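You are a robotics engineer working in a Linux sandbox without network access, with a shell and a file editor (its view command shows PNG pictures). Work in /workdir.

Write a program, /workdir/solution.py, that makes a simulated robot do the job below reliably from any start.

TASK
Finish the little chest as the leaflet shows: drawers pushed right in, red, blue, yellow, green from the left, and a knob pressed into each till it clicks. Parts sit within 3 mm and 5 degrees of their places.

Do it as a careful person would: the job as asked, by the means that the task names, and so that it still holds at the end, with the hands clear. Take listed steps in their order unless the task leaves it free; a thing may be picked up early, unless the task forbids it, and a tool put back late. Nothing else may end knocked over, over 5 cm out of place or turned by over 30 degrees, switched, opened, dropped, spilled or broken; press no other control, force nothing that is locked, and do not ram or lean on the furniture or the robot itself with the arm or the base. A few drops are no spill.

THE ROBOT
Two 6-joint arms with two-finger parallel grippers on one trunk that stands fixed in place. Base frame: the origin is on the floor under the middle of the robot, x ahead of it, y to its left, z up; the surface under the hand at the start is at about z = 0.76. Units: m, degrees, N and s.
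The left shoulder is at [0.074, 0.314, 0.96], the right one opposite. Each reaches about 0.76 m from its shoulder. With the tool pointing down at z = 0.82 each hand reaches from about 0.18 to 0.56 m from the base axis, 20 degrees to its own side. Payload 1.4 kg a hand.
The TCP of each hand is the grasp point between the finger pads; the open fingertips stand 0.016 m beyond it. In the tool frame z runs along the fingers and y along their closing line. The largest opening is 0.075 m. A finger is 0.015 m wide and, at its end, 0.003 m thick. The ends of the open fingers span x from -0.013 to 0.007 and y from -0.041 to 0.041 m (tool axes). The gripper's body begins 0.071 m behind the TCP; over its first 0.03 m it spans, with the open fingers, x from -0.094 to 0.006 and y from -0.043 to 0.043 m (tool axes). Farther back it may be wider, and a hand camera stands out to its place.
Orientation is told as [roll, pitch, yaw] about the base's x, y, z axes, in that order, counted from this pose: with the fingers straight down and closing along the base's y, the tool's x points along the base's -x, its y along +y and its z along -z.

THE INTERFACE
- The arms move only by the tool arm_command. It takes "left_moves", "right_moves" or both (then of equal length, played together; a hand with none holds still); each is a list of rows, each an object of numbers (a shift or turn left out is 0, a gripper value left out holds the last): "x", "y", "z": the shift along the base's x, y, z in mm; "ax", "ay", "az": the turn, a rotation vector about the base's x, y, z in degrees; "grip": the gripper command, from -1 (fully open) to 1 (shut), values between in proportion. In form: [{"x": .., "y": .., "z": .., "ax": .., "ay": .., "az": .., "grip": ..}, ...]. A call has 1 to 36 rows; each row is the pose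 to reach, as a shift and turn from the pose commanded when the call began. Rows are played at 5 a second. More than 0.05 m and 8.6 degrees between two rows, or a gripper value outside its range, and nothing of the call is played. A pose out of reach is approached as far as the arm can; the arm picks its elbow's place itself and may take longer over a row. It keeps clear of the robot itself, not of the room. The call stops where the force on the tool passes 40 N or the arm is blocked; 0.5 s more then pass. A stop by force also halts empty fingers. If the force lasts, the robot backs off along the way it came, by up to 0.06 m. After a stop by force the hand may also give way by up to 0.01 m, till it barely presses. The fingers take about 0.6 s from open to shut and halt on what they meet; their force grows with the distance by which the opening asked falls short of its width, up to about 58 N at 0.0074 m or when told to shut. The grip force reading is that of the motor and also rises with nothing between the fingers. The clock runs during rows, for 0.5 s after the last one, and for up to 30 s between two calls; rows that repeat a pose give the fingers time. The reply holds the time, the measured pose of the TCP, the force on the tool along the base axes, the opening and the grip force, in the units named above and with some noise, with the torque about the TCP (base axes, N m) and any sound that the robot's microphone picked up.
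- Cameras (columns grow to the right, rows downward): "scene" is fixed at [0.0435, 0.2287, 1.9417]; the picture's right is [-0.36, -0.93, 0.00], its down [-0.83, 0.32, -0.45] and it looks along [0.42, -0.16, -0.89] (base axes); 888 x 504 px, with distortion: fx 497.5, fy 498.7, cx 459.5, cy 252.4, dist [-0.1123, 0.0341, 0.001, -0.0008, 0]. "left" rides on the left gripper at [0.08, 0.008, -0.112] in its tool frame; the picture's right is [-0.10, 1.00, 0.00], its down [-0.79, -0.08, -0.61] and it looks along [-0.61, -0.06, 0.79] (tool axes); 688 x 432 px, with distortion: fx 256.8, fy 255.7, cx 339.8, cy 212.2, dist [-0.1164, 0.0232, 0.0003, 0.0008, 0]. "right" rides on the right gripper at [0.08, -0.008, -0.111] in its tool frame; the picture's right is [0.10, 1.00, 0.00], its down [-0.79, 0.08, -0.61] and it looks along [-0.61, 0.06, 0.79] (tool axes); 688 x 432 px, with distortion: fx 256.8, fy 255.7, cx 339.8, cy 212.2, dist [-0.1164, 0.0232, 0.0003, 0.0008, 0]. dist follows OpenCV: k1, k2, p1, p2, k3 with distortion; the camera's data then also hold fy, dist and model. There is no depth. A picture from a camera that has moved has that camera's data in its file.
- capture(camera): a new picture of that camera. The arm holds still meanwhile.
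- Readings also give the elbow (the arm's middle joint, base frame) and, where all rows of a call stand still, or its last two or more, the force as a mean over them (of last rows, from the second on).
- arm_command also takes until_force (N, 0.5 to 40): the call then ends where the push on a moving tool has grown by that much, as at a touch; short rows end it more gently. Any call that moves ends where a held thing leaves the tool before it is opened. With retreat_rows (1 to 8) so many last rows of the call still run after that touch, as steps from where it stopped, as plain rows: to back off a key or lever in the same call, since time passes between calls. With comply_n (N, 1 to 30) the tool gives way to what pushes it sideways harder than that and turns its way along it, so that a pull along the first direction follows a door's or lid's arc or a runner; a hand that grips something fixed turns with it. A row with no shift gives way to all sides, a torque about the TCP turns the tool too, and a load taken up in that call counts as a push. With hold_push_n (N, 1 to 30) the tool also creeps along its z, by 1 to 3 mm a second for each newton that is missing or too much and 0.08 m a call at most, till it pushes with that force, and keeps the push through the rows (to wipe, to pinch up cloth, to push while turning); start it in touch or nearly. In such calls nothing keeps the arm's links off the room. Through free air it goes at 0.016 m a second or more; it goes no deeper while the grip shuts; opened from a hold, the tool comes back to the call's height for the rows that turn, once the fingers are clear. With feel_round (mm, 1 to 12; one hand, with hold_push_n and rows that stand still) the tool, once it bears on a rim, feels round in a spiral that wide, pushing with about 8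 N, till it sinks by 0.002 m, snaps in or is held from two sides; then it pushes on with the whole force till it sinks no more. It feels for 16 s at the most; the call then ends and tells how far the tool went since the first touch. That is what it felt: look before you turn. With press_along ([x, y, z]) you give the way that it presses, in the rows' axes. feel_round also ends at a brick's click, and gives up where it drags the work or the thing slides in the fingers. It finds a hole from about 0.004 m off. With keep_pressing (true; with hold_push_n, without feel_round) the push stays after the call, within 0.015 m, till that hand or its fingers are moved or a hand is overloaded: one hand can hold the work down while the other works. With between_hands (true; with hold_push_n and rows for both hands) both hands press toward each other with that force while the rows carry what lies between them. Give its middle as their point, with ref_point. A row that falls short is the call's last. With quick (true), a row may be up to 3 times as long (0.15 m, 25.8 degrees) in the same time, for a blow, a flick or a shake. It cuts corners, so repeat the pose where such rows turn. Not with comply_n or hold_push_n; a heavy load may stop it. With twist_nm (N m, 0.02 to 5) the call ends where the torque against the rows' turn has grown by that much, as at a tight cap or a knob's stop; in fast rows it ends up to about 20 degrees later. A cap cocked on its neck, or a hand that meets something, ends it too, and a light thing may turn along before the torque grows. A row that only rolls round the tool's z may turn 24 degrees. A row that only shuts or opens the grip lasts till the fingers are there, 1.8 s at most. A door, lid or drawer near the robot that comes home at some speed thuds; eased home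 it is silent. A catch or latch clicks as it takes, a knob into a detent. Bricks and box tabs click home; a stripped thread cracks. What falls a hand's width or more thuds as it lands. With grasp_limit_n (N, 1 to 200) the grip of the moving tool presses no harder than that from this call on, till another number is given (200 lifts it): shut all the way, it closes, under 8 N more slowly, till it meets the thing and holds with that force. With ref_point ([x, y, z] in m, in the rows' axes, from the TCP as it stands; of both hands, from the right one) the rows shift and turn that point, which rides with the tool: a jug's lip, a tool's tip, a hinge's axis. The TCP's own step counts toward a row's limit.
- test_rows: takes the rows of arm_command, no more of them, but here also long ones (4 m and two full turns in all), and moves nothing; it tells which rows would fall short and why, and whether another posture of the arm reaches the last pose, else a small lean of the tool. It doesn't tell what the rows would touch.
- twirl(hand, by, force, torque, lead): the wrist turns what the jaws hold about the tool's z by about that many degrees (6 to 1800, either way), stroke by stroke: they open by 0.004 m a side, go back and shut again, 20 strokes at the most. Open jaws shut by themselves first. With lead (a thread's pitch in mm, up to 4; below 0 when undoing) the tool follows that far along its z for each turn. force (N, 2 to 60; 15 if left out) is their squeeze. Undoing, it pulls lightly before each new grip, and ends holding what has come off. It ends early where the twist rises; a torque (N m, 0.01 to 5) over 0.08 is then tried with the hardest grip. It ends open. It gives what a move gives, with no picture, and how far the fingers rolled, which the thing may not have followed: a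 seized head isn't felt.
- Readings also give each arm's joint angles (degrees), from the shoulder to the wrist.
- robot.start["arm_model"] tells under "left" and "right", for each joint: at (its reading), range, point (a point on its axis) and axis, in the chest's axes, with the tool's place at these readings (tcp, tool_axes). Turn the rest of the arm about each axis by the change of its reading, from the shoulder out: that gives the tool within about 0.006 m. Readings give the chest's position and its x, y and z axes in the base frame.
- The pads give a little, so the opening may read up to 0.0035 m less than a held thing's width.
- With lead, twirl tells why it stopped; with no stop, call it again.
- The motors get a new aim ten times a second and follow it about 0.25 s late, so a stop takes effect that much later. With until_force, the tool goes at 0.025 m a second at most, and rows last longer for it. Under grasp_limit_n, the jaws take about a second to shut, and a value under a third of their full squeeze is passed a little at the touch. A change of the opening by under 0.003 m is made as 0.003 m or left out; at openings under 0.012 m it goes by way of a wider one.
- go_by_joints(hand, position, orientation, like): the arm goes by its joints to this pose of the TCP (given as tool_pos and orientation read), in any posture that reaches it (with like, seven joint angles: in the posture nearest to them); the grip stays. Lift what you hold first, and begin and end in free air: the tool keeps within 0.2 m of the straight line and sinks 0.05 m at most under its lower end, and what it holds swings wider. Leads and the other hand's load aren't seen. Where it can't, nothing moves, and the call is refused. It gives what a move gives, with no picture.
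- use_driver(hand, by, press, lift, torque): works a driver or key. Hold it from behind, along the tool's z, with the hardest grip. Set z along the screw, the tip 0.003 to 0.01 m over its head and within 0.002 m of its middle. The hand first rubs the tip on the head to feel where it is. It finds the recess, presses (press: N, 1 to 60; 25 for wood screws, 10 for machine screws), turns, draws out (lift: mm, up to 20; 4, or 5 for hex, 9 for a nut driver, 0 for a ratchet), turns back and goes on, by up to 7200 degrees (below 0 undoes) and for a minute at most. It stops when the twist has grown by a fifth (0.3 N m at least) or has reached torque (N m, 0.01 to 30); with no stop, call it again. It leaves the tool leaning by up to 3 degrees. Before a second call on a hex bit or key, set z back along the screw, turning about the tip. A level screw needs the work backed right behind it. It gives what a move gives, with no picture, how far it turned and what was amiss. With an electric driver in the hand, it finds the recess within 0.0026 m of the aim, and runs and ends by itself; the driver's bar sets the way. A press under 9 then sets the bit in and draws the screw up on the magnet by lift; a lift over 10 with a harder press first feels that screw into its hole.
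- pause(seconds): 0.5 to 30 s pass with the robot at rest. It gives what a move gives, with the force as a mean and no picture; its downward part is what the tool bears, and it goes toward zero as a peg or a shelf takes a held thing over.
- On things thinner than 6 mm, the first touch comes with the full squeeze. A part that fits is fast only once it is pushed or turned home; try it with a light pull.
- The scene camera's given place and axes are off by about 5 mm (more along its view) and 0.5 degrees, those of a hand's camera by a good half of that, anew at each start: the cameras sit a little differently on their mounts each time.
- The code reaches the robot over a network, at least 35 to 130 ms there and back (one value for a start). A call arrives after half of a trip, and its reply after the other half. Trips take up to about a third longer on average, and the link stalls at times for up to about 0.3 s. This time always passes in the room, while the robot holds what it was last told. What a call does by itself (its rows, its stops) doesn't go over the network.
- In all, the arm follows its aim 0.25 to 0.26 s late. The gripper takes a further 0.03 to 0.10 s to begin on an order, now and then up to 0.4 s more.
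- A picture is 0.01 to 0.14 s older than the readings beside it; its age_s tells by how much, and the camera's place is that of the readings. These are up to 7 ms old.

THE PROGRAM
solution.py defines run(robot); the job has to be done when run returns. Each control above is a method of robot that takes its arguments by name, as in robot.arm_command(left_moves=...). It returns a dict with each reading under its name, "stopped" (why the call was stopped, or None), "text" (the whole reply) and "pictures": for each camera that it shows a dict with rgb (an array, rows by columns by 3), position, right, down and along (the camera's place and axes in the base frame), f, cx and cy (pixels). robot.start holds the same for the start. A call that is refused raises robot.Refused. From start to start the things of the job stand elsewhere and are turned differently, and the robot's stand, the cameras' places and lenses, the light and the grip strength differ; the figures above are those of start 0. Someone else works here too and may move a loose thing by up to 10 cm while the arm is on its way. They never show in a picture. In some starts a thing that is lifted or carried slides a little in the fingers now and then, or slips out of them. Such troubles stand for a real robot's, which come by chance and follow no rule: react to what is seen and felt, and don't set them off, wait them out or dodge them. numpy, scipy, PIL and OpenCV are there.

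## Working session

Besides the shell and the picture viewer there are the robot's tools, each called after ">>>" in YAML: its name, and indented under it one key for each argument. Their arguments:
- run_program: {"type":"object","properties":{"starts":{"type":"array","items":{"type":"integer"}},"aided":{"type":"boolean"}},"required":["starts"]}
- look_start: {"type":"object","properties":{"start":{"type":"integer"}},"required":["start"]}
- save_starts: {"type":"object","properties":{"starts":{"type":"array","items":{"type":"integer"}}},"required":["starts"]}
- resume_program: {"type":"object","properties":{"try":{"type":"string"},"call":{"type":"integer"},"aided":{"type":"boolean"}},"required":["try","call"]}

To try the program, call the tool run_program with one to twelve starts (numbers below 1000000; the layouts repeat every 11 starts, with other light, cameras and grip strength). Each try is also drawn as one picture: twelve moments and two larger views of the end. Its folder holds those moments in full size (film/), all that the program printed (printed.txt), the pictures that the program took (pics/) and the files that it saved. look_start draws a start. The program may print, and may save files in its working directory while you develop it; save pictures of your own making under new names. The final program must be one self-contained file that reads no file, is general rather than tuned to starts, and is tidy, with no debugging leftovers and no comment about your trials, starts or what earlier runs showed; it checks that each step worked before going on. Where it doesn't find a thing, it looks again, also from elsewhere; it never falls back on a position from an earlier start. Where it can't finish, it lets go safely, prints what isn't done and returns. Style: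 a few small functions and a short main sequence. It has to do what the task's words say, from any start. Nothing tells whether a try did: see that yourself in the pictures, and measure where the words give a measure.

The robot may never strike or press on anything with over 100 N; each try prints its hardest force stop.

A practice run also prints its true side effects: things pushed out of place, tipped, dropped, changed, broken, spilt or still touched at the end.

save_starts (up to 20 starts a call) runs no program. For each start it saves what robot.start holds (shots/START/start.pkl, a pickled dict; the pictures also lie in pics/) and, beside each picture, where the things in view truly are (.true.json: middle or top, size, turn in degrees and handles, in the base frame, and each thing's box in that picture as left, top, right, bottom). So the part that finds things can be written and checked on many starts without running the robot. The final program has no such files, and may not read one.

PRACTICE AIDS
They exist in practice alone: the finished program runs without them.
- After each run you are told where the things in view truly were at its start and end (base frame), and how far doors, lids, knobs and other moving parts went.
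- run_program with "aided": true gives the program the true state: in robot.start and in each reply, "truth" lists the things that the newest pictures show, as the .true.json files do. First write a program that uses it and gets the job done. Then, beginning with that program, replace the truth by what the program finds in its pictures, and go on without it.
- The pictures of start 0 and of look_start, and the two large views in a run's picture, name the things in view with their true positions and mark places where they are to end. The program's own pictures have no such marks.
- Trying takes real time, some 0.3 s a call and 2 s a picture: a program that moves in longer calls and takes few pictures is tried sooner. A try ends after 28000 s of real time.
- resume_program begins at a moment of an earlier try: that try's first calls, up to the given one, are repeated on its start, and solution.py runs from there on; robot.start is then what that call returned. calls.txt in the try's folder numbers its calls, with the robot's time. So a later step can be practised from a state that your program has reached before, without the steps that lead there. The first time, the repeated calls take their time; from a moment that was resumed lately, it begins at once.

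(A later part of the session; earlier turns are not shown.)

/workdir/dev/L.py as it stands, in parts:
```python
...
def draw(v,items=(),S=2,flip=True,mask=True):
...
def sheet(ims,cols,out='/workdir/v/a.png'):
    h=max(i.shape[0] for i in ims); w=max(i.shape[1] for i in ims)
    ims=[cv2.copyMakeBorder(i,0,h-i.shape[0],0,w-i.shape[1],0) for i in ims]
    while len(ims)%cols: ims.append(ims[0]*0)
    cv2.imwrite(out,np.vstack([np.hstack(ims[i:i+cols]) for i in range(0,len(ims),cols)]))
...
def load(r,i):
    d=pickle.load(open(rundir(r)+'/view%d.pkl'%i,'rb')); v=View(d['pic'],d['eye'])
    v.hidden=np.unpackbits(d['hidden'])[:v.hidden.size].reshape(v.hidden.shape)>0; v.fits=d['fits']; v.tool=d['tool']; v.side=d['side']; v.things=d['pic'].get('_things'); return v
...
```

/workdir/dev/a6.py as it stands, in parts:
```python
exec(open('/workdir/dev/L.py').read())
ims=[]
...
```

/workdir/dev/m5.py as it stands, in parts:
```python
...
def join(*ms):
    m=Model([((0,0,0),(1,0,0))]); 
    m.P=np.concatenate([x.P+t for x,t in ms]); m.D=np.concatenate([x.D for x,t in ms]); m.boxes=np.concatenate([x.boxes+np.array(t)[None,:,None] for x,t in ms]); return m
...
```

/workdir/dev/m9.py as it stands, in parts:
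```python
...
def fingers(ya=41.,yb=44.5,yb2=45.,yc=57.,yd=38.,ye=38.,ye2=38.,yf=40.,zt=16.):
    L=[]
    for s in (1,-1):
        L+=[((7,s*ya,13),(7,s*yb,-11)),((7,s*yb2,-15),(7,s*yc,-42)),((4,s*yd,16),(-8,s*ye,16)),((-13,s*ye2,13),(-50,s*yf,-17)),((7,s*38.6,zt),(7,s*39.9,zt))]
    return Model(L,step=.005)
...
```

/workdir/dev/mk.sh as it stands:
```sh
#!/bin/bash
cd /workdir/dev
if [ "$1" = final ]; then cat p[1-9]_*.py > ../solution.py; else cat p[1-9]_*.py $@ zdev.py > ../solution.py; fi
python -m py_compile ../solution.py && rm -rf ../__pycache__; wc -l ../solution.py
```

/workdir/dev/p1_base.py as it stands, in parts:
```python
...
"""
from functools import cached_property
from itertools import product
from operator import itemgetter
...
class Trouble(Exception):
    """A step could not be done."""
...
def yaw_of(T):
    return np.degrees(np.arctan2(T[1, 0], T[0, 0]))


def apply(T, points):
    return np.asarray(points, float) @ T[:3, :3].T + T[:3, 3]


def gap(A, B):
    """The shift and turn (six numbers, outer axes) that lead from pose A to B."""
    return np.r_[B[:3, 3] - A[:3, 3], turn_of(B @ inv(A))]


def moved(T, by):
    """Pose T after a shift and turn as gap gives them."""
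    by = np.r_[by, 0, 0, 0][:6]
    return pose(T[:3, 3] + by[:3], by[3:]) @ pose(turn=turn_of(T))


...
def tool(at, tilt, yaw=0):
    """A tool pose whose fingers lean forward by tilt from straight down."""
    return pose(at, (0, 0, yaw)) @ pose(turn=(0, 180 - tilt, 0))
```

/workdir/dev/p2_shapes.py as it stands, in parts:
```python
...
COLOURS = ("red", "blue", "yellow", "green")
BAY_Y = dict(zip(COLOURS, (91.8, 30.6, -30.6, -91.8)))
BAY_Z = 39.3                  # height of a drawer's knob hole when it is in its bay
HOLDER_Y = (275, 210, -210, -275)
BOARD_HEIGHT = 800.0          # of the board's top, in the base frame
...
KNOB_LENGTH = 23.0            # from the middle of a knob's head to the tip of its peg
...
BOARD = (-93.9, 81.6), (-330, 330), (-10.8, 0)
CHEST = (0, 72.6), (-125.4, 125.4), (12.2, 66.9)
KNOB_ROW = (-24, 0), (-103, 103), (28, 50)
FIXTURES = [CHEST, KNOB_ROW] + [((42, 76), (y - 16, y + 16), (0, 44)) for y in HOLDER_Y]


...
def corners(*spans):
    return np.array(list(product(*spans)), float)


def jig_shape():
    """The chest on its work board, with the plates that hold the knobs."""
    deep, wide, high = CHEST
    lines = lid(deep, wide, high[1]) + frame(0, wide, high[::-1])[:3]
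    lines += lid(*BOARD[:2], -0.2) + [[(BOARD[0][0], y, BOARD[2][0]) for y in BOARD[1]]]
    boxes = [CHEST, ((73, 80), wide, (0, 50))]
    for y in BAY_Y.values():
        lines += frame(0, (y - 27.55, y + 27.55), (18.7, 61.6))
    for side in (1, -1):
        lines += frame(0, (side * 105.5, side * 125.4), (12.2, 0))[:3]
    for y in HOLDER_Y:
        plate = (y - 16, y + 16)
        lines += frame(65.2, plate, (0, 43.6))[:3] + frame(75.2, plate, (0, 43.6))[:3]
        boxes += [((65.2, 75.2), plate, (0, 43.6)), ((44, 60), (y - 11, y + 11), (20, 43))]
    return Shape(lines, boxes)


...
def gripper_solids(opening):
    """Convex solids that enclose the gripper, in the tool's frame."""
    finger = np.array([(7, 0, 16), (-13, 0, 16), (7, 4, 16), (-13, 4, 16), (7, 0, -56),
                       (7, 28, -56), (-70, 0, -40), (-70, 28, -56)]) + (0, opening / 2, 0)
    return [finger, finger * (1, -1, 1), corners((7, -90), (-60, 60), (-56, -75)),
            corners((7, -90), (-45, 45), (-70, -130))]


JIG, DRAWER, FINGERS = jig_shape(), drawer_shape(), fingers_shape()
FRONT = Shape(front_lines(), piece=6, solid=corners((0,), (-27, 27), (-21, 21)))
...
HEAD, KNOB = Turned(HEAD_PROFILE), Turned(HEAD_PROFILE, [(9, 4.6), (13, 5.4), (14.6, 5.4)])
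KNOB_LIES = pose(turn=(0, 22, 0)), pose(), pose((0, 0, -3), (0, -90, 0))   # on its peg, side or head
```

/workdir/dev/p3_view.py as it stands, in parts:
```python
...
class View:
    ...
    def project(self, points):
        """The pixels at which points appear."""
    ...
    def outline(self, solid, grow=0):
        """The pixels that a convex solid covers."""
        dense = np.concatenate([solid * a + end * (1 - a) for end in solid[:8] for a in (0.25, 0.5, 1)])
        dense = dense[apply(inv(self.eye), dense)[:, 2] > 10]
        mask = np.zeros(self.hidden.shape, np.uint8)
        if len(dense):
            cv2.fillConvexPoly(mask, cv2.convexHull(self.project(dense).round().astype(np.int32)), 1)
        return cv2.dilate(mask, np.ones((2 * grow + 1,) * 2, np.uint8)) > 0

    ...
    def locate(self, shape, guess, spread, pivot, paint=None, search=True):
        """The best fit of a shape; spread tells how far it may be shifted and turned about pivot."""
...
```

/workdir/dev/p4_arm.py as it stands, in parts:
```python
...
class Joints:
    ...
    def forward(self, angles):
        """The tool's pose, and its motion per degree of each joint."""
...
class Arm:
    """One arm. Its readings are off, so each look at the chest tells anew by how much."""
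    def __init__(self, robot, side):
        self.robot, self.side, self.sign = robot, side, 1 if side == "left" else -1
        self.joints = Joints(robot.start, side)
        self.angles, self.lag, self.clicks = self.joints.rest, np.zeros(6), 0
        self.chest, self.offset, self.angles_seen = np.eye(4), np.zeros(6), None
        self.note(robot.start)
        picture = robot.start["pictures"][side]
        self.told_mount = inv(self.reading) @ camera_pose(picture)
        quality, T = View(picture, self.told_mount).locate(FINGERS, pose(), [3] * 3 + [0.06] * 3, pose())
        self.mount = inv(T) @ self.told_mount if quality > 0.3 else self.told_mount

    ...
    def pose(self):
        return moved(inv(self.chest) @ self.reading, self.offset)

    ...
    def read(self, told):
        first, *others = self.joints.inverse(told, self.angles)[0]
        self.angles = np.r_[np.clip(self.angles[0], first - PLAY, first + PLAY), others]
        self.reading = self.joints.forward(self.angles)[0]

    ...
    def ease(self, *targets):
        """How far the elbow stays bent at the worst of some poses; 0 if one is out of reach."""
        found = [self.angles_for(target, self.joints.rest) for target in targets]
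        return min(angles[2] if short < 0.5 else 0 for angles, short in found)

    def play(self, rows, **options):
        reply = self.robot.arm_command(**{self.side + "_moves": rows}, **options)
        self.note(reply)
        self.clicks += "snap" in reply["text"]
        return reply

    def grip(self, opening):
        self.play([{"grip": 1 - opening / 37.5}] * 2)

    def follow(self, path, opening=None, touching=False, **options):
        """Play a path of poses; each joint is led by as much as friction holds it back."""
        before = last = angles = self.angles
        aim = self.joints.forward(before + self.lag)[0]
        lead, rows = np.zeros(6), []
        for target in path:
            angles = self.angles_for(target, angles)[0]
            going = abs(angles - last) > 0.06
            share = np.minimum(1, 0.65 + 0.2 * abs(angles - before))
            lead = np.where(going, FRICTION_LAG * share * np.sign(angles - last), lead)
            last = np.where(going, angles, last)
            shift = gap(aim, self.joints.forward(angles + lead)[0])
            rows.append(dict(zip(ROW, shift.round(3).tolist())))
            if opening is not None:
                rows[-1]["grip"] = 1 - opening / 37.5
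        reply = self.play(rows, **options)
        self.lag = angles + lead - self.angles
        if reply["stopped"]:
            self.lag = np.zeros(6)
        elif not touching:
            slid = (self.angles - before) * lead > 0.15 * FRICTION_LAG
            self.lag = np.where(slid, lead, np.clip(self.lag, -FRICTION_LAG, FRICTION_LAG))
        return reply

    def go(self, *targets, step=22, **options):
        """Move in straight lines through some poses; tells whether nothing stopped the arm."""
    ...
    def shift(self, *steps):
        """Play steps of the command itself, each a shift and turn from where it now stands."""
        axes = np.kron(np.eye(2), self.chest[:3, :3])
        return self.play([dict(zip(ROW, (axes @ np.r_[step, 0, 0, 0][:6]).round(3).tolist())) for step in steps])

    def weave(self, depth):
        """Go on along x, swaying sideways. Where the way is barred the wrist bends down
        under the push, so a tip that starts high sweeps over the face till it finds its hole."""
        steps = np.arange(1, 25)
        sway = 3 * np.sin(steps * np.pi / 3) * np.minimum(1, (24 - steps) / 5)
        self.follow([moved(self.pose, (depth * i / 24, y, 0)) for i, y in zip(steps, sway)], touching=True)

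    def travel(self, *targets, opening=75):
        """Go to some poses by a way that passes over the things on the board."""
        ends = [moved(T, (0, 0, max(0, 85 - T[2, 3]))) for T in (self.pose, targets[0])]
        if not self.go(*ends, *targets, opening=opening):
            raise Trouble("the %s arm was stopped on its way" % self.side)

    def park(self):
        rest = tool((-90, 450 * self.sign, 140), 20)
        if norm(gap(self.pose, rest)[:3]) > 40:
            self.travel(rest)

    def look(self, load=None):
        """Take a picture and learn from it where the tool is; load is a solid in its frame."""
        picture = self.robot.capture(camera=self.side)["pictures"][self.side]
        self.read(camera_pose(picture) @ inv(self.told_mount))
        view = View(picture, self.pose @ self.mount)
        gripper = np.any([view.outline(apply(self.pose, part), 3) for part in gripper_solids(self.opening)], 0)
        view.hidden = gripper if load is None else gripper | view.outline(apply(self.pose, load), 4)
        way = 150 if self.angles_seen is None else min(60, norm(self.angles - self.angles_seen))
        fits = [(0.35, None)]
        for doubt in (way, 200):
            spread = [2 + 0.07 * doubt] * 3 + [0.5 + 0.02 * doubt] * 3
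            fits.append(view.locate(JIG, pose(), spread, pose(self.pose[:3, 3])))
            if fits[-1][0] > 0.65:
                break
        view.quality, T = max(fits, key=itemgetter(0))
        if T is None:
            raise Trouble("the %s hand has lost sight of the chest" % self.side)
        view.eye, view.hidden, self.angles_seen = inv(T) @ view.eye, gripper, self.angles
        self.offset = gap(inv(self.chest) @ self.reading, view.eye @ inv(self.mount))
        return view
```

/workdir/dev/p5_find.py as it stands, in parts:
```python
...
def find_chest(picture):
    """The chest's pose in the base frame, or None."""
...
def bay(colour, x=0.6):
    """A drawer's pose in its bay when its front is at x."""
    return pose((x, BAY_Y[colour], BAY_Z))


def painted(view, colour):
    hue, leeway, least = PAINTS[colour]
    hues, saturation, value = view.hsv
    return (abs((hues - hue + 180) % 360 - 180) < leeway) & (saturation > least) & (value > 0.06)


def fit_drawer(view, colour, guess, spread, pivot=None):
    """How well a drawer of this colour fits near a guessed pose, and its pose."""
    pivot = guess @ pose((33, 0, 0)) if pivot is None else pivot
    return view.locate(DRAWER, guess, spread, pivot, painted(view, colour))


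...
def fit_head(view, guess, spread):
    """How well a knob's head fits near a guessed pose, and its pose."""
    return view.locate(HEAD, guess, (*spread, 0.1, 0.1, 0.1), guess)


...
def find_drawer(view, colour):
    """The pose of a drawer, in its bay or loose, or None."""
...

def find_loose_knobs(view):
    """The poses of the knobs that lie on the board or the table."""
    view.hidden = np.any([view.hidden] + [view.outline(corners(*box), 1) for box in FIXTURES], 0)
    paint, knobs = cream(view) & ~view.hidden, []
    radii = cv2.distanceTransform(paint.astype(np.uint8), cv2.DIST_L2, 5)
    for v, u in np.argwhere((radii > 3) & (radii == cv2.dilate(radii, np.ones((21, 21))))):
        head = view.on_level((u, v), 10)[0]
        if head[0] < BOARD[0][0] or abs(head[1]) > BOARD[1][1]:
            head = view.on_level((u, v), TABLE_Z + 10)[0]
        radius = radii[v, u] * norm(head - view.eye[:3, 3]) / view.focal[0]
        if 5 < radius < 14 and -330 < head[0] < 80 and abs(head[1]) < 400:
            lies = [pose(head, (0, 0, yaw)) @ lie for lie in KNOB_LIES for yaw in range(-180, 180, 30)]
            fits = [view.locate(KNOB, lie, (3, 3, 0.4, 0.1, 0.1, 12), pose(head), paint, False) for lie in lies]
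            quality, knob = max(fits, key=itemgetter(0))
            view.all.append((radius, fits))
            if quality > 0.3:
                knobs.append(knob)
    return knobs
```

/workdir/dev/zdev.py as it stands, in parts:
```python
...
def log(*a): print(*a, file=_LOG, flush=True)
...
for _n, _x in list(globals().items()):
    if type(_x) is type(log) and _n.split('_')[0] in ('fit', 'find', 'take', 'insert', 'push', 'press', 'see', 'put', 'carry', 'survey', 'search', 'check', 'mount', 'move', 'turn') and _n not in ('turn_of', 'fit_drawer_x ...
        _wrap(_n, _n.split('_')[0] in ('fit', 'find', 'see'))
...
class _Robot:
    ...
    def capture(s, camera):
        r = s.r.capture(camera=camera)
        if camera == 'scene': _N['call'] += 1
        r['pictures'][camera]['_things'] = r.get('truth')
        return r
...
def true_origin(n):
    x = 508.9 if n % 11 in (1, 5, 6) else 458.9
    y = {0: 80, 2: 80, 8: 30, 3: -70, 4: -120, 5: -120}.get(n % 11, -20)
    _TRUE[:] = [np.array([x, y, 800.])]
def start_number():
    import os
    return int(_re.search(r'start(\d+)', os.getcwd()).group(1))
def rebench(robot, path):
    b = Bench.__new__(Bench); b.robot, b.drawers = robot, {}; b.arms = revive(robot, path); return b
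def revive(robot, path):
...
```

```bash
cd /workdir/dev; mkdir -p old; cp p*.py old/; python - <<'EOF'
s=open('p2_shapes.py').read()
s=s.replace("HOLDER_Y = (275, 210, -210, -275)","HOLDER_Y = dict(zip(COLOURS, (210, 275, -275, -210)))")
s=s.replace("""KNOB_ROW = (-24, 0), (-103, 103), (28, 50)
FIXTURES = [CHEST, KNOB_ROW] + [((42, 76), (y - 16, y + 16), (0, 44)) for y in HOLDER_Y]
""","""HOLDERS = [((42, 76), (y - 16, y + 16), (0, 44)) for y in HOLDER_Y.values()]
""")
s=s.replace("    for y in HOLDER_Y:\n","    for y in HOLDER_Y.values():\n")
s=s.replace("KNOB_LIES = pose(turn=(0, 22, 0)), pose(), pose((0, 0, -3), (0, -90, 0))   # on its peg, side or head\n","KNOB_LIES = pose(turn=(0, 22, 0)), pose()      # a loose knob rests on its peg, or on its head alone\n")
s=s.replace('''def jig_shape():''','''def filled(solid):
    """Points throughout a convex solid that is given by its corners."""
    return np.concatenate([solid * a + end * (1 - a) for end in solid[:8] for a in (0.25, 0.5, 1)])


def jig_shape():''')
open('p2_shapes.py','w').write(s)

s=open('p3_view.py').read()
s=s.replace('''        dense = np.concatenate([solid * a + end * (1 - a) for end in solid[:8] for a in (0.25, 0.5, 1)])
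        dense = dense[apply(inv(self.eye), dense)[:, 2] > 10]
        mask = np.zeros(self.hidden.shape, np.uint8)
        if len(dense):
            cv2.fillConvexPoly(mask, cv2.convexHull(self.project(dense).round().astype(np.int32)), 1)
''','''        points = filled(solid)
        points = points[apply(inv(self.eye), points)[:, 2] > 10]
        mask = np.zeros(self.hidden.shape, np.uint8)
        if len(points):
            cv2.fillConvexPoly(mask, cv2.convexHull(self.project(points).round().astype(np.int32)), 1)
''')
open('p3_view.py','w').write(s)

s=open('p4_arm.py').read()
s=s.replace('''        self.chest, self.offset, self.angles_seen = np.eye(4), np.zeros(6), None
''','''        self.chest, self.offset, self.angles_seen = np.eye(4), np.zeros(6), None
        self.held = None      # a held thing's pose in the tool's frame
        self.rest = None      # and a pose in which it can lie on the board
''')
s=s.replace('''        reply = self.robot.arm_command(**{self.side + "_moves": rows}, **options)
''','''        try:
            reply = self.robot.arm_command(**{self.side + "_moves": rows}, **options)
        except self.robot.Refused as refusal:
            raise Trouble("a move was refused: %s" % refusal) from None
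''')
s=s.replace('''        lead, rows = np.zeros(6), []
''','''        lead, shift, rows = np.zeros(6), np.zeros(6), []
''')
s=s.replace('''            shift = gap(aim, self.joints.forward(angles + lead)[0])
''','''            step = gap(aim, self.joints.forward(angles + lead)[0]) - shift
            shift += step / max(1, norm(step[:3]) / 48, norm(step[3:]) / 8.2)
''')
s=s.replace('''        picture = self.robot.capture(camera=self.side)["pictures"][self.side]
''','''        reply = self.robot.capture(camera=self.side)
        picture = reply["pictures"][self.side]
        self.clicks += "snap" in reply["text"]
''')
open('p4_arm.py','w').write(s)
EOF
cat > p6_task.py <<'EOF'


# ----------------------------------------------------------------- the bench

def level(T):
    return pose(T[:3, 3], (0, 0, yaw_of(T)))


def in_bay(drawer, colour):
    x, y, z = drawer[:3, 3]
    return x > -62 and abs(y - BAY_Y[colour]) < 5 and abs(z - BAY_Z) < 6


class Bench:
    """The two arms, where the drawers were last seen, and which of them had a knob."""

    def __init__(self, robot):
        self.robot, self.drawers, self.knobs = robot, {}, set()
        self.arms = [Arm(robot, side) for side in ("left", "right")]

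    def take_bearings(self):
        for arm in self.arms:
            arm.go(moved(arm.pose, (0, 0, 45)))
        for camera in ("scene", "scene", "right", "left"):
            chest = find_chest(self.robot.capture(camera=camera)["pictures"][camera])
            if chest is not None:
                for arm in self.arms:
                    arm.chest = chest
                return
        raise Trouble("the chest is nowhere to be seen")

    def arm_for(self, *targets):
        """The arm that reaches some poses best; the other one makes room."""
        other, arm = sorted(self.arms, key=lambda arm: arm.ease(*targets))
        if not arm.ease(*targets):
            raise Trouble("neither arm reaches")
        other.park()
        return arm

    def note(self, view, colour, drawer):
        self.drawers[colour] = drawer
        self.knobs.discard(colour)
        if fit_head(view, drawer @ pose((-16, 0, 0)), (2, 1, 1))[0] > 0.55:
            self.knobs.add(colour)

    def survey(self, y):
        """Look at the board from above its front edge, and note the drawers."""
        outlook = tool((-110, y, 110), 35)
        arm = self.arm_for(outlook)
        arm.travel(outlook)
        view = arm.look()
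        for colour in COLOURS:
            found = find_drawer(view, colour)
            if colour not in self.drawers and found is not None and abs(found[1, 3] - y) < 220:
                self.drawers[colour] = found

    def inspect(self, colour, arm=None):
        """Look closely at a bay, and note its drawer and knob."""
        outlook = tool((-70, BAY_Y[colour], 70), 40)
        arm = arm or self.arm_for(outlook)
        arm.travel(outlook)
        view = arm.look()
        self.drawers.pop(colour, None)
        found = find_drawer(view, colour)
        if found is not None and in_bay(found, colour):
            self.note(view, colour, found)

    def search_drawer(self, colour, near):
        for y in [np.clip(near, -250, 250)] + sorted((-200, 0, 200), key=lambda y: abs(y - near)):
            self.survey(y)
            if colour in self.drawers:
                return
        raise Trouble("the %s drawer is nowhere to be seen" % colour)
EOF
grep -n "Refused" -r ../start0 ../dev/*.py | head -3; python - <<'EOF'
import pickle
s=pickle.load(open('/workdir/shots/0/start.pkl','rb')); print([k for k in s])
EOF
```

```text
../dev/p4_arm.py:91:        except self.robot.Refused as refusal:
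['stopped', 'text', 'clock', 'left_tool_pos', 'left_orientation', 'left_contact_force', 'left_ft_torque', 'left_grip_width', 'left_finger_force', 'left_joint angles', 'left_elbow', 'right_tool_pos', 'right_orientation', 'right_contact_force', 'right_ft_torque', 'right_grip_width', 'right_finger_force', 'right_joint angles', 'right_elbow', 'chest position', 'chest axes', 'pictures', 'arm_model']
```

```bash
cd /workdir/dev; cat > p6_task.py <<'EOF'


# ------------------------------------------------------------------ handling

def hold(arm, thing, rest, widths):
    """Shut the fingers on a thing, which centres it between them."""
    arm.grip(0)
    if not widths[0] < arm.opening < widths[1]:
        raise Trouble("the fingers missed their aim")
    arm.held, arm.rest = inv(arm.pose) @ thing, rest
    arm.held[1, 3] = 0


def carry(arm, *places, **options):
    """Move the held thing through some poses."""
    if not arm.go(*[T @ inv(arm.held) for T in places], **options):
        raise Trouble("the %s arm was stopped with its load" % arm.side)


def release(arm):
    arm.held = None
    arm.grip(min(75, arm.opening + 15))
    arm.go(arm.pose @ pose((0, 0, -40)))


def put_down(arm, place):
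    carry(arm, moved(place, (0, 0, 20)))
    carry(arm, moved(place, (0, 0, -1.5)), step=7, touching=True)
    release(arm)


def see_held(arm, shape, spread, colour=None):
    """Find the held thing anew, for it may have slid in the fingers; gives its pose."""
    if arm.opening < 12:
        raise Trouble("the load has slipped out of the fingers")
    view = arm.look(apply(arm.held, shape.solid))
    paint = colour and painted(view, colour)
    for wider, enough in ((1, 0.55), (3, 0.35)):
        quality, T = view.locate(shape, arm.pose @ arm.held, np.multiply(spread, wider), arm.pose, paint)
        if quality > enough:
            arm.held = inv(arm.pose) @ T
            return T
    raise Trouble("the load is not seen in the fingers")


def line_up(arm, see, goal):
    """Bring the held thing, which see finds, to a pose."""
    for _ in range(4):
        miss = gap(see(), goal)
        log("line miss", miss)
        if (abs(miss) < (3, 1.3, 1.4, 1.5, 2, 1.5)).all():
            return
        carry(arm, goal)
    see()


# ----------------------------------------------------------------- the bench

def in_bay(drawer, colour):
    x, y, z = drawer[:3, 3]
    return x > -62 and abs(y - BAY_Y[colour]) < 5 and abs(z - BAY_Z) < 6


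def outlook(colour):
    """The tool's pose for a close look at a bay."""
    return tool((-70, BAY_Y[colour], 70), 40)


class Bench:
    """The two arms, where the drawers were last seen, and which of them had their knobs."""

    def __init__(self, robot):
        self.robot, self.drawers, self.knobs = robot, {}, set()
        self.arms = [Arm(robot, side) for side in ("left", "right")]

    def take_bearings(self):
        for arm in self.arms:
            arm.go(moved(arm.pose, (0, 0, 45)))
        for camera in ("scene", "scene", "right", "left"):
            chest = find_chest(self.robot.capture(camera=camera)["pictures"][camera])
            if chest is not None:
                self.arms[0].chest = self.arms[1].chest = chest
                return True
        return False

    def arm_for(self, *targets):
        """The arm that reaches some poses best; the other one makes room."""
        other, arm = sorted(self.arms, key=lambda arm: arm.ease(*targets))
        if not arm.ease(*targets):
            raise Trouble("neither arm reaches")
        other.park()
        return arm

    def look_from(self, target, arm=None):
        arm = arm or self.arm_for(target)
        arm.travel(target)
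        return arm.look()

    def survey(self, y):
        """Look at the board from above its front edge, and note the drawers that are not in yet."""
        view = self.look_from(tool((-110, y, 110), 35))
        for colour in COLOURS:
            found = None if self.is_home(colour) else find_drawer(view, colour)
            if found is not None and abs(found[1, 3] - y) < 220:
                self.drawers[colour] = found

    def inspect(self, colour, arm=None):
        """Look closely at a bay, and note its drawer and knob."""
        self.drawers.pop(colour, None)
        self.knobs.discard(colour)
        view = self.look_from(outlook(colour), arm)
        found = find_drawer(view, colour)
        if found is not None and in_bay(found, colour):
            self.drawers[colour] = found
            if fit_head(view, found @ pose((-16, 0, 0)), (2, 1, 1))[0] > 0.55:
                self.knobs.add(colour)

    def search_drawer(self, colour):
        last = self.drawers.pop(colour, bay(colour))
        if in_bay(last, colour):
            self.inspect(colour)
        near = np.clip(last[1, 3], -250, 250)
        outlooks = [near] + sorted((-200, 0, 200), key=lambda y: abs(y - near))
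        while colour not in self.drawers:
            if not outlooks:
                raise Trouble("the %s drawer is nowhere to be seen" % colour)
            self.survey(outlooks.pop(0))

    def is_home(self, colour):
        return colour in self.drawers and in_bay(self.drawers[colour], colour) and self.drawers[colour][0, 3] > -2

    def undone(self):
        return ([colour + " drawer" for colour in COLOURS if not self.is_home(colour)]
                + [colour + " knob" for colour in COLOURS if colour not in self.knobs])

    def in_the_way(self, colour, *ys):
        """Whether a drawer that is carried between these places would meet another loose one."""
        middles = [apply(T, (33, 0, 0)) for other, T in self.drawers.items()
                   if other != colour and not in_bay(T, other)]
        return any(x < 35 and min(ys) - 72 < y < max(ys) + 72 for x, y, _ in middles)

    def free_spot(self, colour, near):
        spots = [y for y in range(-280, 281, 20) if not self.in_the_way(colour, y)]
        return min(spots, key=lambda y: abs(y - near))

    def obstacles(self):
        """The boxes that things on the board fill."""
        return [CHEST] + HOLDERS + [((-24, 0), (BAY_Y[c] - 11, BAY_Y[c] + 11), (28, 50)) for c in self.knobs]

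    def let_go(self, colour):
        """Put down what is still held, and open the fingers."""
        for arm in self.arms:
            if arm.held is not None and arm.opening > 12:
                with suppress(Trouble):
                    put_down(arm, moved(arm.rest, (0, self.free_spot(colour, arm.pose[1, 3]), 0)))
            if arm.held is not None or arm.opening < 30:
                release(arm)


# ------------------------------------------------------------------- drawers

DRAWER_GRASP = tool((4, 0, 4), 32)     # in the drawer's frame
DRAWER_REST = pose((-76, 0, 21))
DRAWER_LANE = -80                      # where a carried drawer's front passes along the chest


def pusher(colour, x):
    """The tool's pose when the fingertips are at x before a drawer's middle."""
    return tool((x - 20.6, BAY_Y[colour], BAY_Z - 2), 55)


def take_drawer(arm, colour, drawer):
    """Grasp a drawer by its sides."""
    arm.travel(level(drawer) @ pose((-20, 0, 45)) @ DRAWER_GRASP, opening=68)
    for _ in range(5):
        quality, drawer = fit_drawer(arm.look(), colour, drawer, (4, 4, 1.5, 0.7, 0.7, 3))
        if quality < 0.4:
            raise Trouble("the %s drawer is not where it was" % colour)
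        if (abs(gap(arm.pose, level(drawer) @ DRAWER_GRASP)) < (3.5, 2.5, 3, 1.5, 3, 1.5)).all():
            break
        arm.go(level(drawer) @ DRAWER_GRASP)
    hold(arm, drawer, DRAWER_REST, (48, 58))


def insert_drawer(arm, colour, see):
    """Put a held drawer part way into its bay; gives its pose there."""
    for dy, dz in ((0, 2.2), (0, 2.2), (1, 2.2), (-1, 2.2), (0, 4)):
        line_up(arm, see, moved(bay(colour, -71), (0, dy, dz)))
        arm.weave(21)
        log("depth", (arm.pose @ arm.held)[0, 3] + 66)
        if (arm.pose @ arm.held)[0, 3] > -60:
            carry(arm, bay(colour, -40), step=7, touching=True)
        drawer = arm.pose @ arm.held
        if drawer[0, 3] > -52:
            release(arm)
            return drawer
        carry(arm, bay(colour, -78), step=7)
    raise Trouble("the %s drawer does not enter its bay" % colour)
EOF
```

```text
(no output)
```

```bash
cd /workdir/dev; python - <<'EOF'
s=open('p6_task.py').read()
s=s[:s.index("def insert_drawer")]
old=s[s.index("def line_up"):s.index("# ----------------------------------------------------------------- the bench")]
s=s.replace(old,'''def line_up(arm, see, end, goal):
    """Bring one end of the held thing, which see finds, to a pose."""
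    for moves_left in range(4, -1, -1):
        miss = gap(see() @ end, goal)
        log("line miss", miss)
        if not moves_left or (abs(miss) < (3, 1.3, 1.4, 1.5, 2, 1.5)).all():
            return
        carry(arm, goal @ inv(end))


''')
s=s.replace("            if arm.held is not None or arm.opening < 30:\n","            if arm.held is not None or arm.opening < 72:\n")
s=s.replace('''        for arm in self.arms:
            if arm.held is not None and arm.opening > 12:
                with suppress(Trouble):
                    put_down(arm, moved(arm.rest, (0, self.free_spot(colour, arm.pose[1, 3]), 0)))
            if arm.held is not None or arm.opening < 72:
                release(arm)
''','''        for arm in self.arms:
            if arm.held is not None and arm.opening > 12:
                with suppress(Trouble):
                    put_down(arm, moved(arm.rest, (0, self.free_spot(colour, arm.pose[1, 3]), 0)))
                    continue
            if arm.opening < 72:
                release(arm)
''')
s+='''def insert_drawer(arm, colour, see):
    """Put a held drawer part way into its bay; gives its pose there."""
    back = pose((66, 0, 0))
    for dy, dz in ((0, 2.2), (0, 2.2), (1, 2.2), (-1, 2.2), (0, 4)):
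        line_up(arm, see, back, moved(bay(colour, -5), (0, dy, dz)))
        arm.weave(21)
        log("depth", (arm.pose @ arm.held @ back)[0, 3])
        if (arm.pose @ arm.held @ back)[0, 3] > 6:
            carry(arm, bay(colour, -40), step=7, touching=True)
        drawer = arm.pose @ arm.held
        if drawer[0, 3] > -52:
            release(arm)
            return drawer
        carry(arm, bay(colour, -78), step=7)
    raise Trouble("the %s drawer does not enter its bay" % colour)


def move_drawer(bench, colour):
    """Take a loose drawer to its bay or, if no arm reaches both well, to a spot before the robot."""
    drawer = bench.drawers[colour]
    grasp, goal = level(drawer) @ DRAWER_GRASP, pusher(colour, 8)
    to_bay = max(arm.ease(grasp, goal) for arm in bench.arms) > 55
    arm = bench.arm_for(grasp, goal) if to_bay else bench.arm_for(grasp)
    start, end = drawer[1, 3], BAY_Y[colour] if to_bay else bench.free_spot(colour, -arm.chest[1, 3])
    height = 75 if bench.in_the_way(colour, start, end) else BAY_Z
    see = partial(see_held, arm, DRAWER, (3, 1, 3, 0.5, 2.5, 0.5), colour)
    drawer = take_drawer(arm, colour, drawer)
    carry(arm, moved(drawer, (0, 0, height - drawer[2, 3])), *(pose((DRAWER_LANE, y, height)) for y in (start, end)))
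    if to_bay:
        bench.drawers[colour] = insert_drawer(arm, colour, see)
    else:
        see()
        bench.drawers[colour] = moved(DRAWER_REST, (0, end, 0))
        put_down(arm, bench.drawers[colour])


def push_drawer(bench, colour):
    """Push a drawer home with the fingertips, to either side of its knob's place."""
    arm = bench.arm_for(pusher(colour, 8))
    before = pusher(colour, bench.drawers[colour][0, 3] - 10)
    arm.travel(moved(before, (-15, 0, 0)), before, opening=32)
    arm.look()
    arm.go(pusher(colour, -4), pusher(colour, 7), step=8, touching=True)
    arm.go(pusher(colour, -20), outlook(colour))
    bench.inspect(colour, arm)


# --------------------------------------------------------------------- knobs

KNOB_GRASP = tool((-10, 0, 5), 50)     # in the knob's frame
KNOB_REST = pose((-56, 0, 10)) @ KNOB_LIES[0]
KNOB_LANE = -56                        # where a carried knob's head passes along the chest


def take_knob(arm, knob):
    """Close in on a knob from behind and grasp its head."""
    for _ in range(5):
        arm.go(knob @ KNOB_GRASP, step=8)
        arm.look()
        if (abs(gap(arm.pose, knob @ KNOB_GRASP)) < (1.5, 1, 1.5, 2, 1.5, 1.5)).all():
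            break
    hold(arm, knob, KNOB_REST, (12, 32))


def see_held_knob(arm):
    return see_held(arm, HEAD, (0.7, 0.3, 2, 0.1, 0.1, 0.1))


def draw_knob(arm, y):
    """Draw the knob out of the holder at y; tells whether there was one."""
    seat = pose((51.3, y, 31.6))
    arm.travel(*(moved(seat @ KNOB_GRASP, off) for off in ((-110, 0, 50), (-24, 0, 0))), opening=36)
    if fit_head(arm.look(), seat, (1, 1.5, 1))[0] < 0.4:
        return False
    take_knob(arm, seat)
    knob = aimed(see_held_knob(arm)[:3, 3], (85, y, 31.6))
    arm.held = inv(arm.pose) @ knob
    carry(arm, moved(knob, (-25, 0, 1)), step=8)
    return True


def search_knob(arm, colour, obstacles):
    """The pose of a knob that lies between its holder and its drawer."""
    for x, y in product((-120, -210), np.linspace(HOLDER_Y[colour], BAY_Y[colour], 3)):
        arm.travel(tool((x, y, 120), 5))
        for glimpsed in find_loose_knobs(arm.look(), obstacles):
            arm.travel(tool(glimpsed[:3, 3] + (15, 0, 90), 0))
            for knob in find_loose_knobs(arm.look(), obstacles):
                if norm(gap(glimpsed, knob)[:3]) < 25:
                    return knob
    raise Trouble("the knob for the %s drawer is nowhere to be seen" % colour)


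def stance_for(arm, knob, obstacles):
    """The pose of a loose knob if it can be taken from behind; else one as which it can be taken."""
    yaw = yaw_of(knob)
    others = [pose(knob[:3, 3], (0, 0, turn)) @ lie for turn in (yaw, yaw - 180, 0) for lie in KNOB_LIES]
    for stance in [knob] + others:
        grasp = moved(stance, (0, 0, 1.5)) @ KNOB_GRASP
        if abs(yaw_of(stance)) < 100 and keeps_off(grasp, obstacles + [BOARD]) and arm.ease(grasp):
            return stance
    raise Trouble("a loose knob cannot be reached")


def pick_up_knob(arm, colour, obstacles):
    """Pick up a loose knob; one that lies awkwardly is first laid down anew, pointing more at the chest."""
    spot = 200 * np.sign(BAY_Y[colour])
    for _ in range(4):
        knob = search_knob(arm, colour, obstacles)
        stance = stance_for(arm, knob, obstacles)
        lie, (x, y, z) = inv(level(stance)) @ stance, stance[:3, 3]
        arm.travel(level(stance) @ pose((-10, 0, 25)) @ lie @ KNOB_GRASP, opening=40)
        found = fit_head(arm.look(), stance, (2, 2, 0.3))[1]
        take_knob(arm, moved(found, (0, 0, 1.5)))
        carry(arm, moved(stance, (-5, 0, 45 - z)), pose((KNOB_LANE, y, 45)) @ lie)
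        if stance is knob:
            return
        carry(arm, pose((KNOB_LANE, spot, 45)) @ lie)
        arm.look()
        places = [pose((-45, spot, 10), (0, 0, turn)) @ lie for turn in range(-110, 111, 10)]
        places = [place for place in places if arm.ease(place @ KNOB_GRASP)]
        put_down(arm, min(places, key=lambda place: abs(yaw_of(place @ inv(stance) @ knob))))
    raise Trouble("a loose knob keeps lying awkwardly")


def insert_knob(arm, colour):
    """Put the peg of a held knob into a drawer's hole."""
    tip, see = pose((KNOB_LENGTH, 0, 0)), partial(see_held_knob, arm)
    carry(arm, *(pose((KNOB_LANE, y, BAY_Z - 4)) for y in (arm.pose[1, 3], BAY_Y[colour])))
    for dy, dz in ((0, 2.7), (0, 2.7), (0, 5), (1.5, 2.7), (-1.5, 2.7), (0, 0), (3, 4), (-3, 4)):
        line_up(arm, see, tip, moved(bay(colour, -3.5), (0, dy, dz)))
        arm.weave(18)
        depth = (see() @ tip)[0, 3]
        log("depth", depth)
        if depth > 6:
            return
        carry(arm, bay(colour, -9) @ inv(tip), step=6)
    raise Trouble("the knob does not find the %s drawer's hole" % colour)


def press_knob(arm):
    """Press on along x, harder and harder, till a click is heard; then ease off and let go."""
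    start, total = arm.pose, np.zeros(6)
    while not arm.clicked and total[0] < 45 and norm(arm.force) < 26:
        step = np.r_[4, 0, 0, gap(arm.pose, start)[3:]]
        arm.shift(step / 2, step)
        total += step
    arm.shift(-total / 2, -total - (3, 0, 0, 0, 0, 0))
    arm.lag = np.zeros(6)
    release(arm)


def mount_knob(bench, colour):
    arm = bench.arm_for(tool((40, HOLDER_Y[colour], 36), 50), pusher(colour, 0))
    if not draw_knob(arm, HOLDER_Y[colour]):
        pick_up_knob(arm, colour, bench.obstacles())
    arm.clicked = False
    insert_knob(arm, colour)
    press_knob(arm)
    bench.inspect(colour, arm)
    if colour in bench.knobs and not arm.clicked:
        arm.travel(bay(colour, -40) @ KNOB_GRASP, opening=36)
        take_knob(arm, bay(colour, -16))
        press_knob(arm)
        bench.inspect(colour, arm)


# ------------------------------------------------------------------- the job

def mount(bench, colour, with_knob):
    """Do the next thing that a drawer is seen to need, till it needs no more."""
    unsure = False
    for _ in range(12):
        try:
            if unsure or colour not in bench.drawers:
                unsure = False
                bench.search_drawer(colour)
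            if not in_bay(bench.drawers[colour], colour):
                move_drawer(bench, colour)
            elif not bench.is_home(colour):
                push_drawer(bench, colour)
            elif with_knob and colour not in bench.knobs:
                mount_knob(bench, colour)
            else:
                return True
        except Trouble as trouble:
            print("Trying again:", trouble)
            bench.let_go(colour)
            unsure = True
    return False


def assemble(bench):
    for y in (170, -170):
        with suppress(Trouble):
            bench.survey(y)
    for _ in range(3):
        if not all(mount(bench, colour, with_knob) for with_knob in (False, True) for colour in COLOURS):
            return
        for colour in COLOURS:
            with suppress(Trouble):
                bench.inspect(colour)
        if not bench.undone():
            return


def run(robot):
    bench = Bench(robot)
    if bench.take_bearings():
        assemble(bench)
        for arm in bench.arms:
            with suppress(Trouble):
                arm.park()
    print("Not done: " + ", ".join(bench.undone()) if bench.undone() else "The chest is finished.")
'''
s=s.replace('''    hold(arm, drawer, DRAWER_REST, (48, 58))
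''','''    hold(arm, drawer, DRAWER_REST, (48, 58))
    return arm.pose @ arm.held
''').replace('"""Grasp a drawer by its sides."""','"""Grasp a drawer by its sides; gives its pose."""')
open('p6_task.py','w').write(s)

s=open('p1_base.py').read()
s=s.replace("from functools import cached_property\n","from contextlib import suppress\nfrom functools import cached_property, partial\n")
s=s.replace('''def apply(T, points):''','''def level(T):
    return pose(T[:3, 3], (0, 0, yaw_of(T)))


def aimed(at, towards):
    """The pose at a place whose x axis points at another place."""
    x, y, z = np.subtract(towards, at)
    return pose(at, np.degrees([0, np.arctan2(-z, x), np.arctan2(y, x)]))


def apply(T, points):''')
s=s.rstrip('\n')+'\n'
open('p1_base.py','w').write(s)

s=open('p2_shapes.py').read()
s=s.replace('''JIG, DRAWER, FINGERS =''','''def keeps_off(T, boxes):
    """Whether the half open gripper and its camera keep off some boxes when the tool has pose T."""
    solids = gripper_solids(40) + [corners((55, 110), (-30, 30), (-150, -90))]
    points = apply(T, np.concatenate([filled(solid) for solid in solids]))
    return not any(((points > low) & (points < high)).all(1).any() for low, high in np.swapaxes(boxes, 1, 2))


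JIG, DRAWER, FINGERS =''')
if not s.startswith('\n\n'): s='\n'+s
open('p2_shapes.py','w').write(s)

s=open('p4_arm.py').read()
s=s.replace("self.angles, self.lag, self.clicks = self.joints.rest, np.zeros(6), 0","self.angles, self.lag, self.clicked = self.joints.rest, np.zeros(6), False")
s=s.replace('self.clicks += "snap"','self.clicked |= "snap"')
s=s.replace('''        ends = [moved(T, (0, 0, max(0, 85 - T[2, 3]))) for T in (self.pose, targets[0])]
        if not self.go(*ends, *targets, opening=opening):
''','''        if norm(gap(self.pose, targets[0])[:3]) > 35:
            targets = *(moved(T, (0, 0, max(0, 85 - T[2, 3]))) for T in (self.pose, targets[0])), *targets
        if not self.go(*targets, opening=opening):
''')
open('p4_arm.py','w').write(s)

s=open('p5_find.py').read()
s=s.replace("def find_loose_knobs(view):","def find_loose_knobs(view, obstacles):").replace("for box in FIXTURES]","for box in obstacles]")
open('p5_find.py','w').write(s)

s=open('zdev.py').read()
s=s.replace("b = Bench.__new__(Bench); b.robot, b.drawers = robot, {};","b = Bench.__new__(Bench); b.robot, b.drawers, b.knobs = robot, {}, set();")
s=s.replace("'check', 'mount', 'move', 'turn')","'check', 'mount', 'move', 'turn', 'draw', 'pick', 'stance', 'release')")
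s=s.replace("'put', 'carry', 'survey'","'put', 'survey'").replace("'stance', 'release')","'stance')").replace("('turn_of', 'fit_drawer_x')","('turn_of', 'drawer_shape', 'see_held_knob')")
open('zdev.py','w').write(s)
EOF
cat > x4.py <<'EOF'


def run(robot):
    n = start_number(); true_origin(n); rng = np.random.default_rng(n)
    bench = rebench(robot, '/workdir/runs/016_start%d/start.pkl' % n)
    for arm in bench.arms:
        if abs(arm.pose[1, 3]) < 200: arm.look(); arm.look()
    for colour, spot in zip(COLOURS, ((-40, 70), (-56, 200), (-125, -200), (-40, -80))):
        arm = bench.arm_for(tool((40, HOLDER_Y[colour], 36), 50), pusher(colour, 0))
        draw_knob(arm, HOLDER_Y[colour])
        carry(arm, pose((-56, HOLDER_Y[colour], 36)), pose((-56, spot[1], 40)))
        carry(arm, pose((spot[0], spot[1], 40)) @ pose(turn=(0, 0, rng.uniform(-70, 70))) @ pose(turn=(0, rng.uniform(10, 40), 0)))
        release(arm)
    heads = {}
    for y in (150, -150):
        v = bench.look_from(tool((-120, y, 120), 5))
        things = v._pic['_things']; things = things.get('things', []) if isinstance(things, dict) else things
        for t in things:
            if t['name'] == 'drawer knob':
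                c = np.array(t['centre']) * 1000 - _TRUE[0]; heads[tuple((c / 10).round())] = c; log('TRUE', c, t['yaw'], t['tilt'])
    for c in sorted(heads.values(), key=lambda c: c[1]):
        for off, tilt in (((-25, 0, 75), 5), ((15, 0, 90), 0), ((10, 0, 90), -15)):
            try: bench.look_from(tool(c + off, tilt)); log('CLOSE', c, off, tilt)
            except Trouble as e: log(e)
EOF
./mk.sh x4.py; grep -n "class _Robot" -A6 zdev.py
```

```text
1158 ../solution.py
62:class _Robot:
63-    def __init__(s, r): s.r = r
64-    def __getattr__(s, n): return getattr(s.r, n)
65-    def capture(s, camera):
66-        r = s.r.capture(camera=camera)
67-        if camera == 'scene': _N['call'] += 1
68-        r['pictures'][camera]['_things'] = r.get('truth')
```

>>> resume_program:
  try: "016_start8"
  call: 97
  aided: true

```text
start 8: the program ran to its end; ended at 368 s after 82 calls; force stops 0; side effects: none; picture: runs/018_start8/film.png
truly, at the start (base frame, m): red drawer middle [0.418, -0.17, 0.821], turned -90.0 degrees; blue drawer middle [0.418, -0.255, 0.821], turned -90.0 degrees; yellow drawer middle [0.418, 0.23, 0.821], turned -90.0 degrees; green drawer middle [0.418, 0.315, 0.821], turned -90.0 degrees; drawer knob middle [0.518, 0.305, 0.832], turned -90.0 degrees; drawer knob middle [0.518, 0.24, 0.832], turned -90.0 degrees; drawer knob middle [0.518, -0.18, 0.832], turned -90.0 degrees; drawer knob middle [0.518, -0.245, 0.832], turned -90.0 degrees; mixing cup middle [0.582, 0.408, 0.795], turned -90.0 degrees; drying box knob middle [0.644, -0.354, 0.84], turned to -35.0 degrees (shut -35.0, open 35.0); paint cup middle [0.57, 0.5, 0.79], turned -90.0 degrees; drying box door middle [0.651, -0.176, 0.887],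 turned to 0.0 degrees (shut 0.0, open 110.0); chest work board middle [0.455, 0.03, 0.805], turned -90.0 degrees; small chest middle [0.495, 0.03, 0.834], turned -90.0 degrees; drying box plug middle [0.57, -0.548, 0.92], turned -180.0 degrees; drying box cord middle [0.622, -0.49, 0.791]
truly, at the end (base frame, m): red drawer middle [0.493, 0.123, 0.839], turned -90.0 degrees; blue drawer middle [0.493, 0.061, 0.839], turned -90.0 degrees; yellow drawer middle [0.493, 0.0, 0.839], turned -90.0 degrees; green drawer middle [0.493, -0.061, 0.839], turned -90.0 degrees; drawer knob middle [0.339, 0.256, 0.768], turned -96.0 degrees; drawer knob middle [0.382, 0.124, 0.808], turned -128.0 degrees; drawer knob middle [0.43, -0.045, 0.808], turned -108.0 degrees; drawer knob middle [0.344, -0.161, 0.768], turned -53.0 degrees; drying box plug middle [0.57, -0.548, 0.92], turned -180.0 degrees; chest work board middle [0.455, 0.03, 0.805], turned -90.0 degrees; small chest middle [0.496, 0.03, 0.834], turned -90.0 degrees; mixing cup middle [0.582, 0.408, 0.795], turned -90.0 degrees; drying box cord middle [0.622, -0.49, 0.791]; drying box knob middle [0.644, -0.354, 0.84], turned to -35.0 degrees (shut -35.0, open 35.0); paint cup middle [0.57, 0.5, 0.79], turned -90.0 degrees; bead bowl middle [0.7, 0.39, 0.783], turned -90.0 degrees
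truly, parts that move: drying box knob turns from -35 (shut) to 35 (open) degrees: -35 at the start, -35 to -35 on the way, -35 at the end; drying box door turns from 0 (shut) to 110 (open) degrees: 0 at the start, 0 to 0 on the way, 0 at the end
```

```bash
cd /workdir/dev; grep -E "TRUE|CLOSE|lost|Trace" -B1 ../runs/018_start8/log.txt | grep -E "view|TRUE|CLOSE|lost|Trace" | cut -c1-150
```

```text
  #57 view20 l q0.88 [-115.9  152.3  124.5 |  0.2  -6.3  -2.2] moved by [ 5.   2.4  3.8 -0.4 -1.  -2.5]
TRUE [-119.9  226.   -32. ] -96.0 68
TRUE [-76.9  94.    8. ] -128.0 68
TRUE [-28.9 -75.    8. ] -108.0 68
TRUE [-114.9 -191.   -32. ] -53.0 68
  #60 view21 r q0.77 [-114.0 -147.6  112.4 |  1.4  -5.0   0.9] moved by [ 5.8  2.4 -8.5  1.4  0.   0.6]
TRUE [-119.9  226.   -32. ] -96.0 68
TRUE [-76.9  94.    8. ] -128.0 68
TRUE [-28.9 -75.    8. ] -108.0 68
TRUE [-114.9 -191.   -32. ] -53.0 68
  #62 view22 r q0.81 [-140.8 -193.5   42.1 | -0.1  -5.1  -0.2] moved by [-0.6 -0.8  0.6 -0.1  0.1 -0.1]
CLOSE [-114.9 -191.   -32. ] (-25, 0, 75) 5
  #64 view23 r q0.84 [ -99.0 -190.3   56.6 | -0.4  -0.3  -0.2] moved by [ 0.4 -0.1 -2.2 -0.3 -0.4 -0.1]
CLOSE [-114.9 -191.   -32. ] (15, 0, 90) 0
  #66 view24 r q0.80 [-104.5 -190.7   54.7 |  0.4  14.2   0.3] moved by [ 0.5 -0.7 -4.8  0.5 -0.5  0.1]
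CLOSE [-114.9 -191.   -32. ] (10, 0, 90) -15
  #68 view25 r q0.74 [ -55.5  -71.6   84.7 |  0.1  -4.7   0.2] moved by [-2.7  3.   3.6  0.   0.3 -0.1]
CLOSE [-28.9 -75.    8. ] (-25, 0, 75) 5
  #71 view26 l q0.89 [-104.8   90.2   79.6 | -0.3  -4.9  -0.1] moved by [ 0.2 -0.6 -0.9  0.2 -0.3 -0.1]
CLOSE [-76.9  94.    8. ] (-25, 0, 75) 5
  #73 view27 l q0.86 [ -60.8   92.8   98.4 | -0.5  -0.8   0.0] moved by [-0.6 -0.6 -1.2  0.  -0.5  0. ]
CLOSE [-76.9  94.    8. ] (15, 0, 90) 0
  #75 view28 l q0.87 [ -64.4   93.4   98.5 | -0.9  15.1  -0.5] moved by [ 1.9  0.  -0.7 -0.6 -0.  -0.3]
CLOSE [-76.9  94.    8. ] (10, 0, 90) -15
  #77 view29 l q0.95 [-146.0  227.1   43.1 |  0.6  -4.0   0.2] moved by [-0.8 -0.9  1.7  0.3  0.9  0.3]
CLOSE [-119.9  226.   -32. ] (-25, 0, 75) 5
  #79 view30 l q0.91 [-105.8  224.5   57.1 | -0.5   0.1  -0.0] moved by [ 0.2 -0.2 -1.1 -0.1 -0.1 -0.1]
CLOSE [-119.9  226.   -32. ] (15, 0, 90) 0
  #81 view31 l q0.88 [-108.3  225.9   58.2 | -0.7  14.3  -0.5] moved by [ 0.8  0.5 -0.8 -0.4 -0.5 -0.3]
CLOSE [-119.9  226.   -32. ] (10, 0, 90) -15
```

```bash
cd /workdir/dev; grep -n "reach" ../runs/018_start8/log.txt | head; cat > a7.py <<'EOF'
exec(open('/workdir/dev/L.py').read())
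ims=[]
for i in (22,23,24,26,27,28,29,30,31):
    v=load('018',i)
    im=draw(v,[],0.8,mask=False); cv2.putText(im,str(i),(5,22),0,.7,(0,0,255),2); ims.append(im)
sheet(ims,3)
EOF
python a7.py
```

```text
154:neither arm reaches
155:neither arm reaches
```

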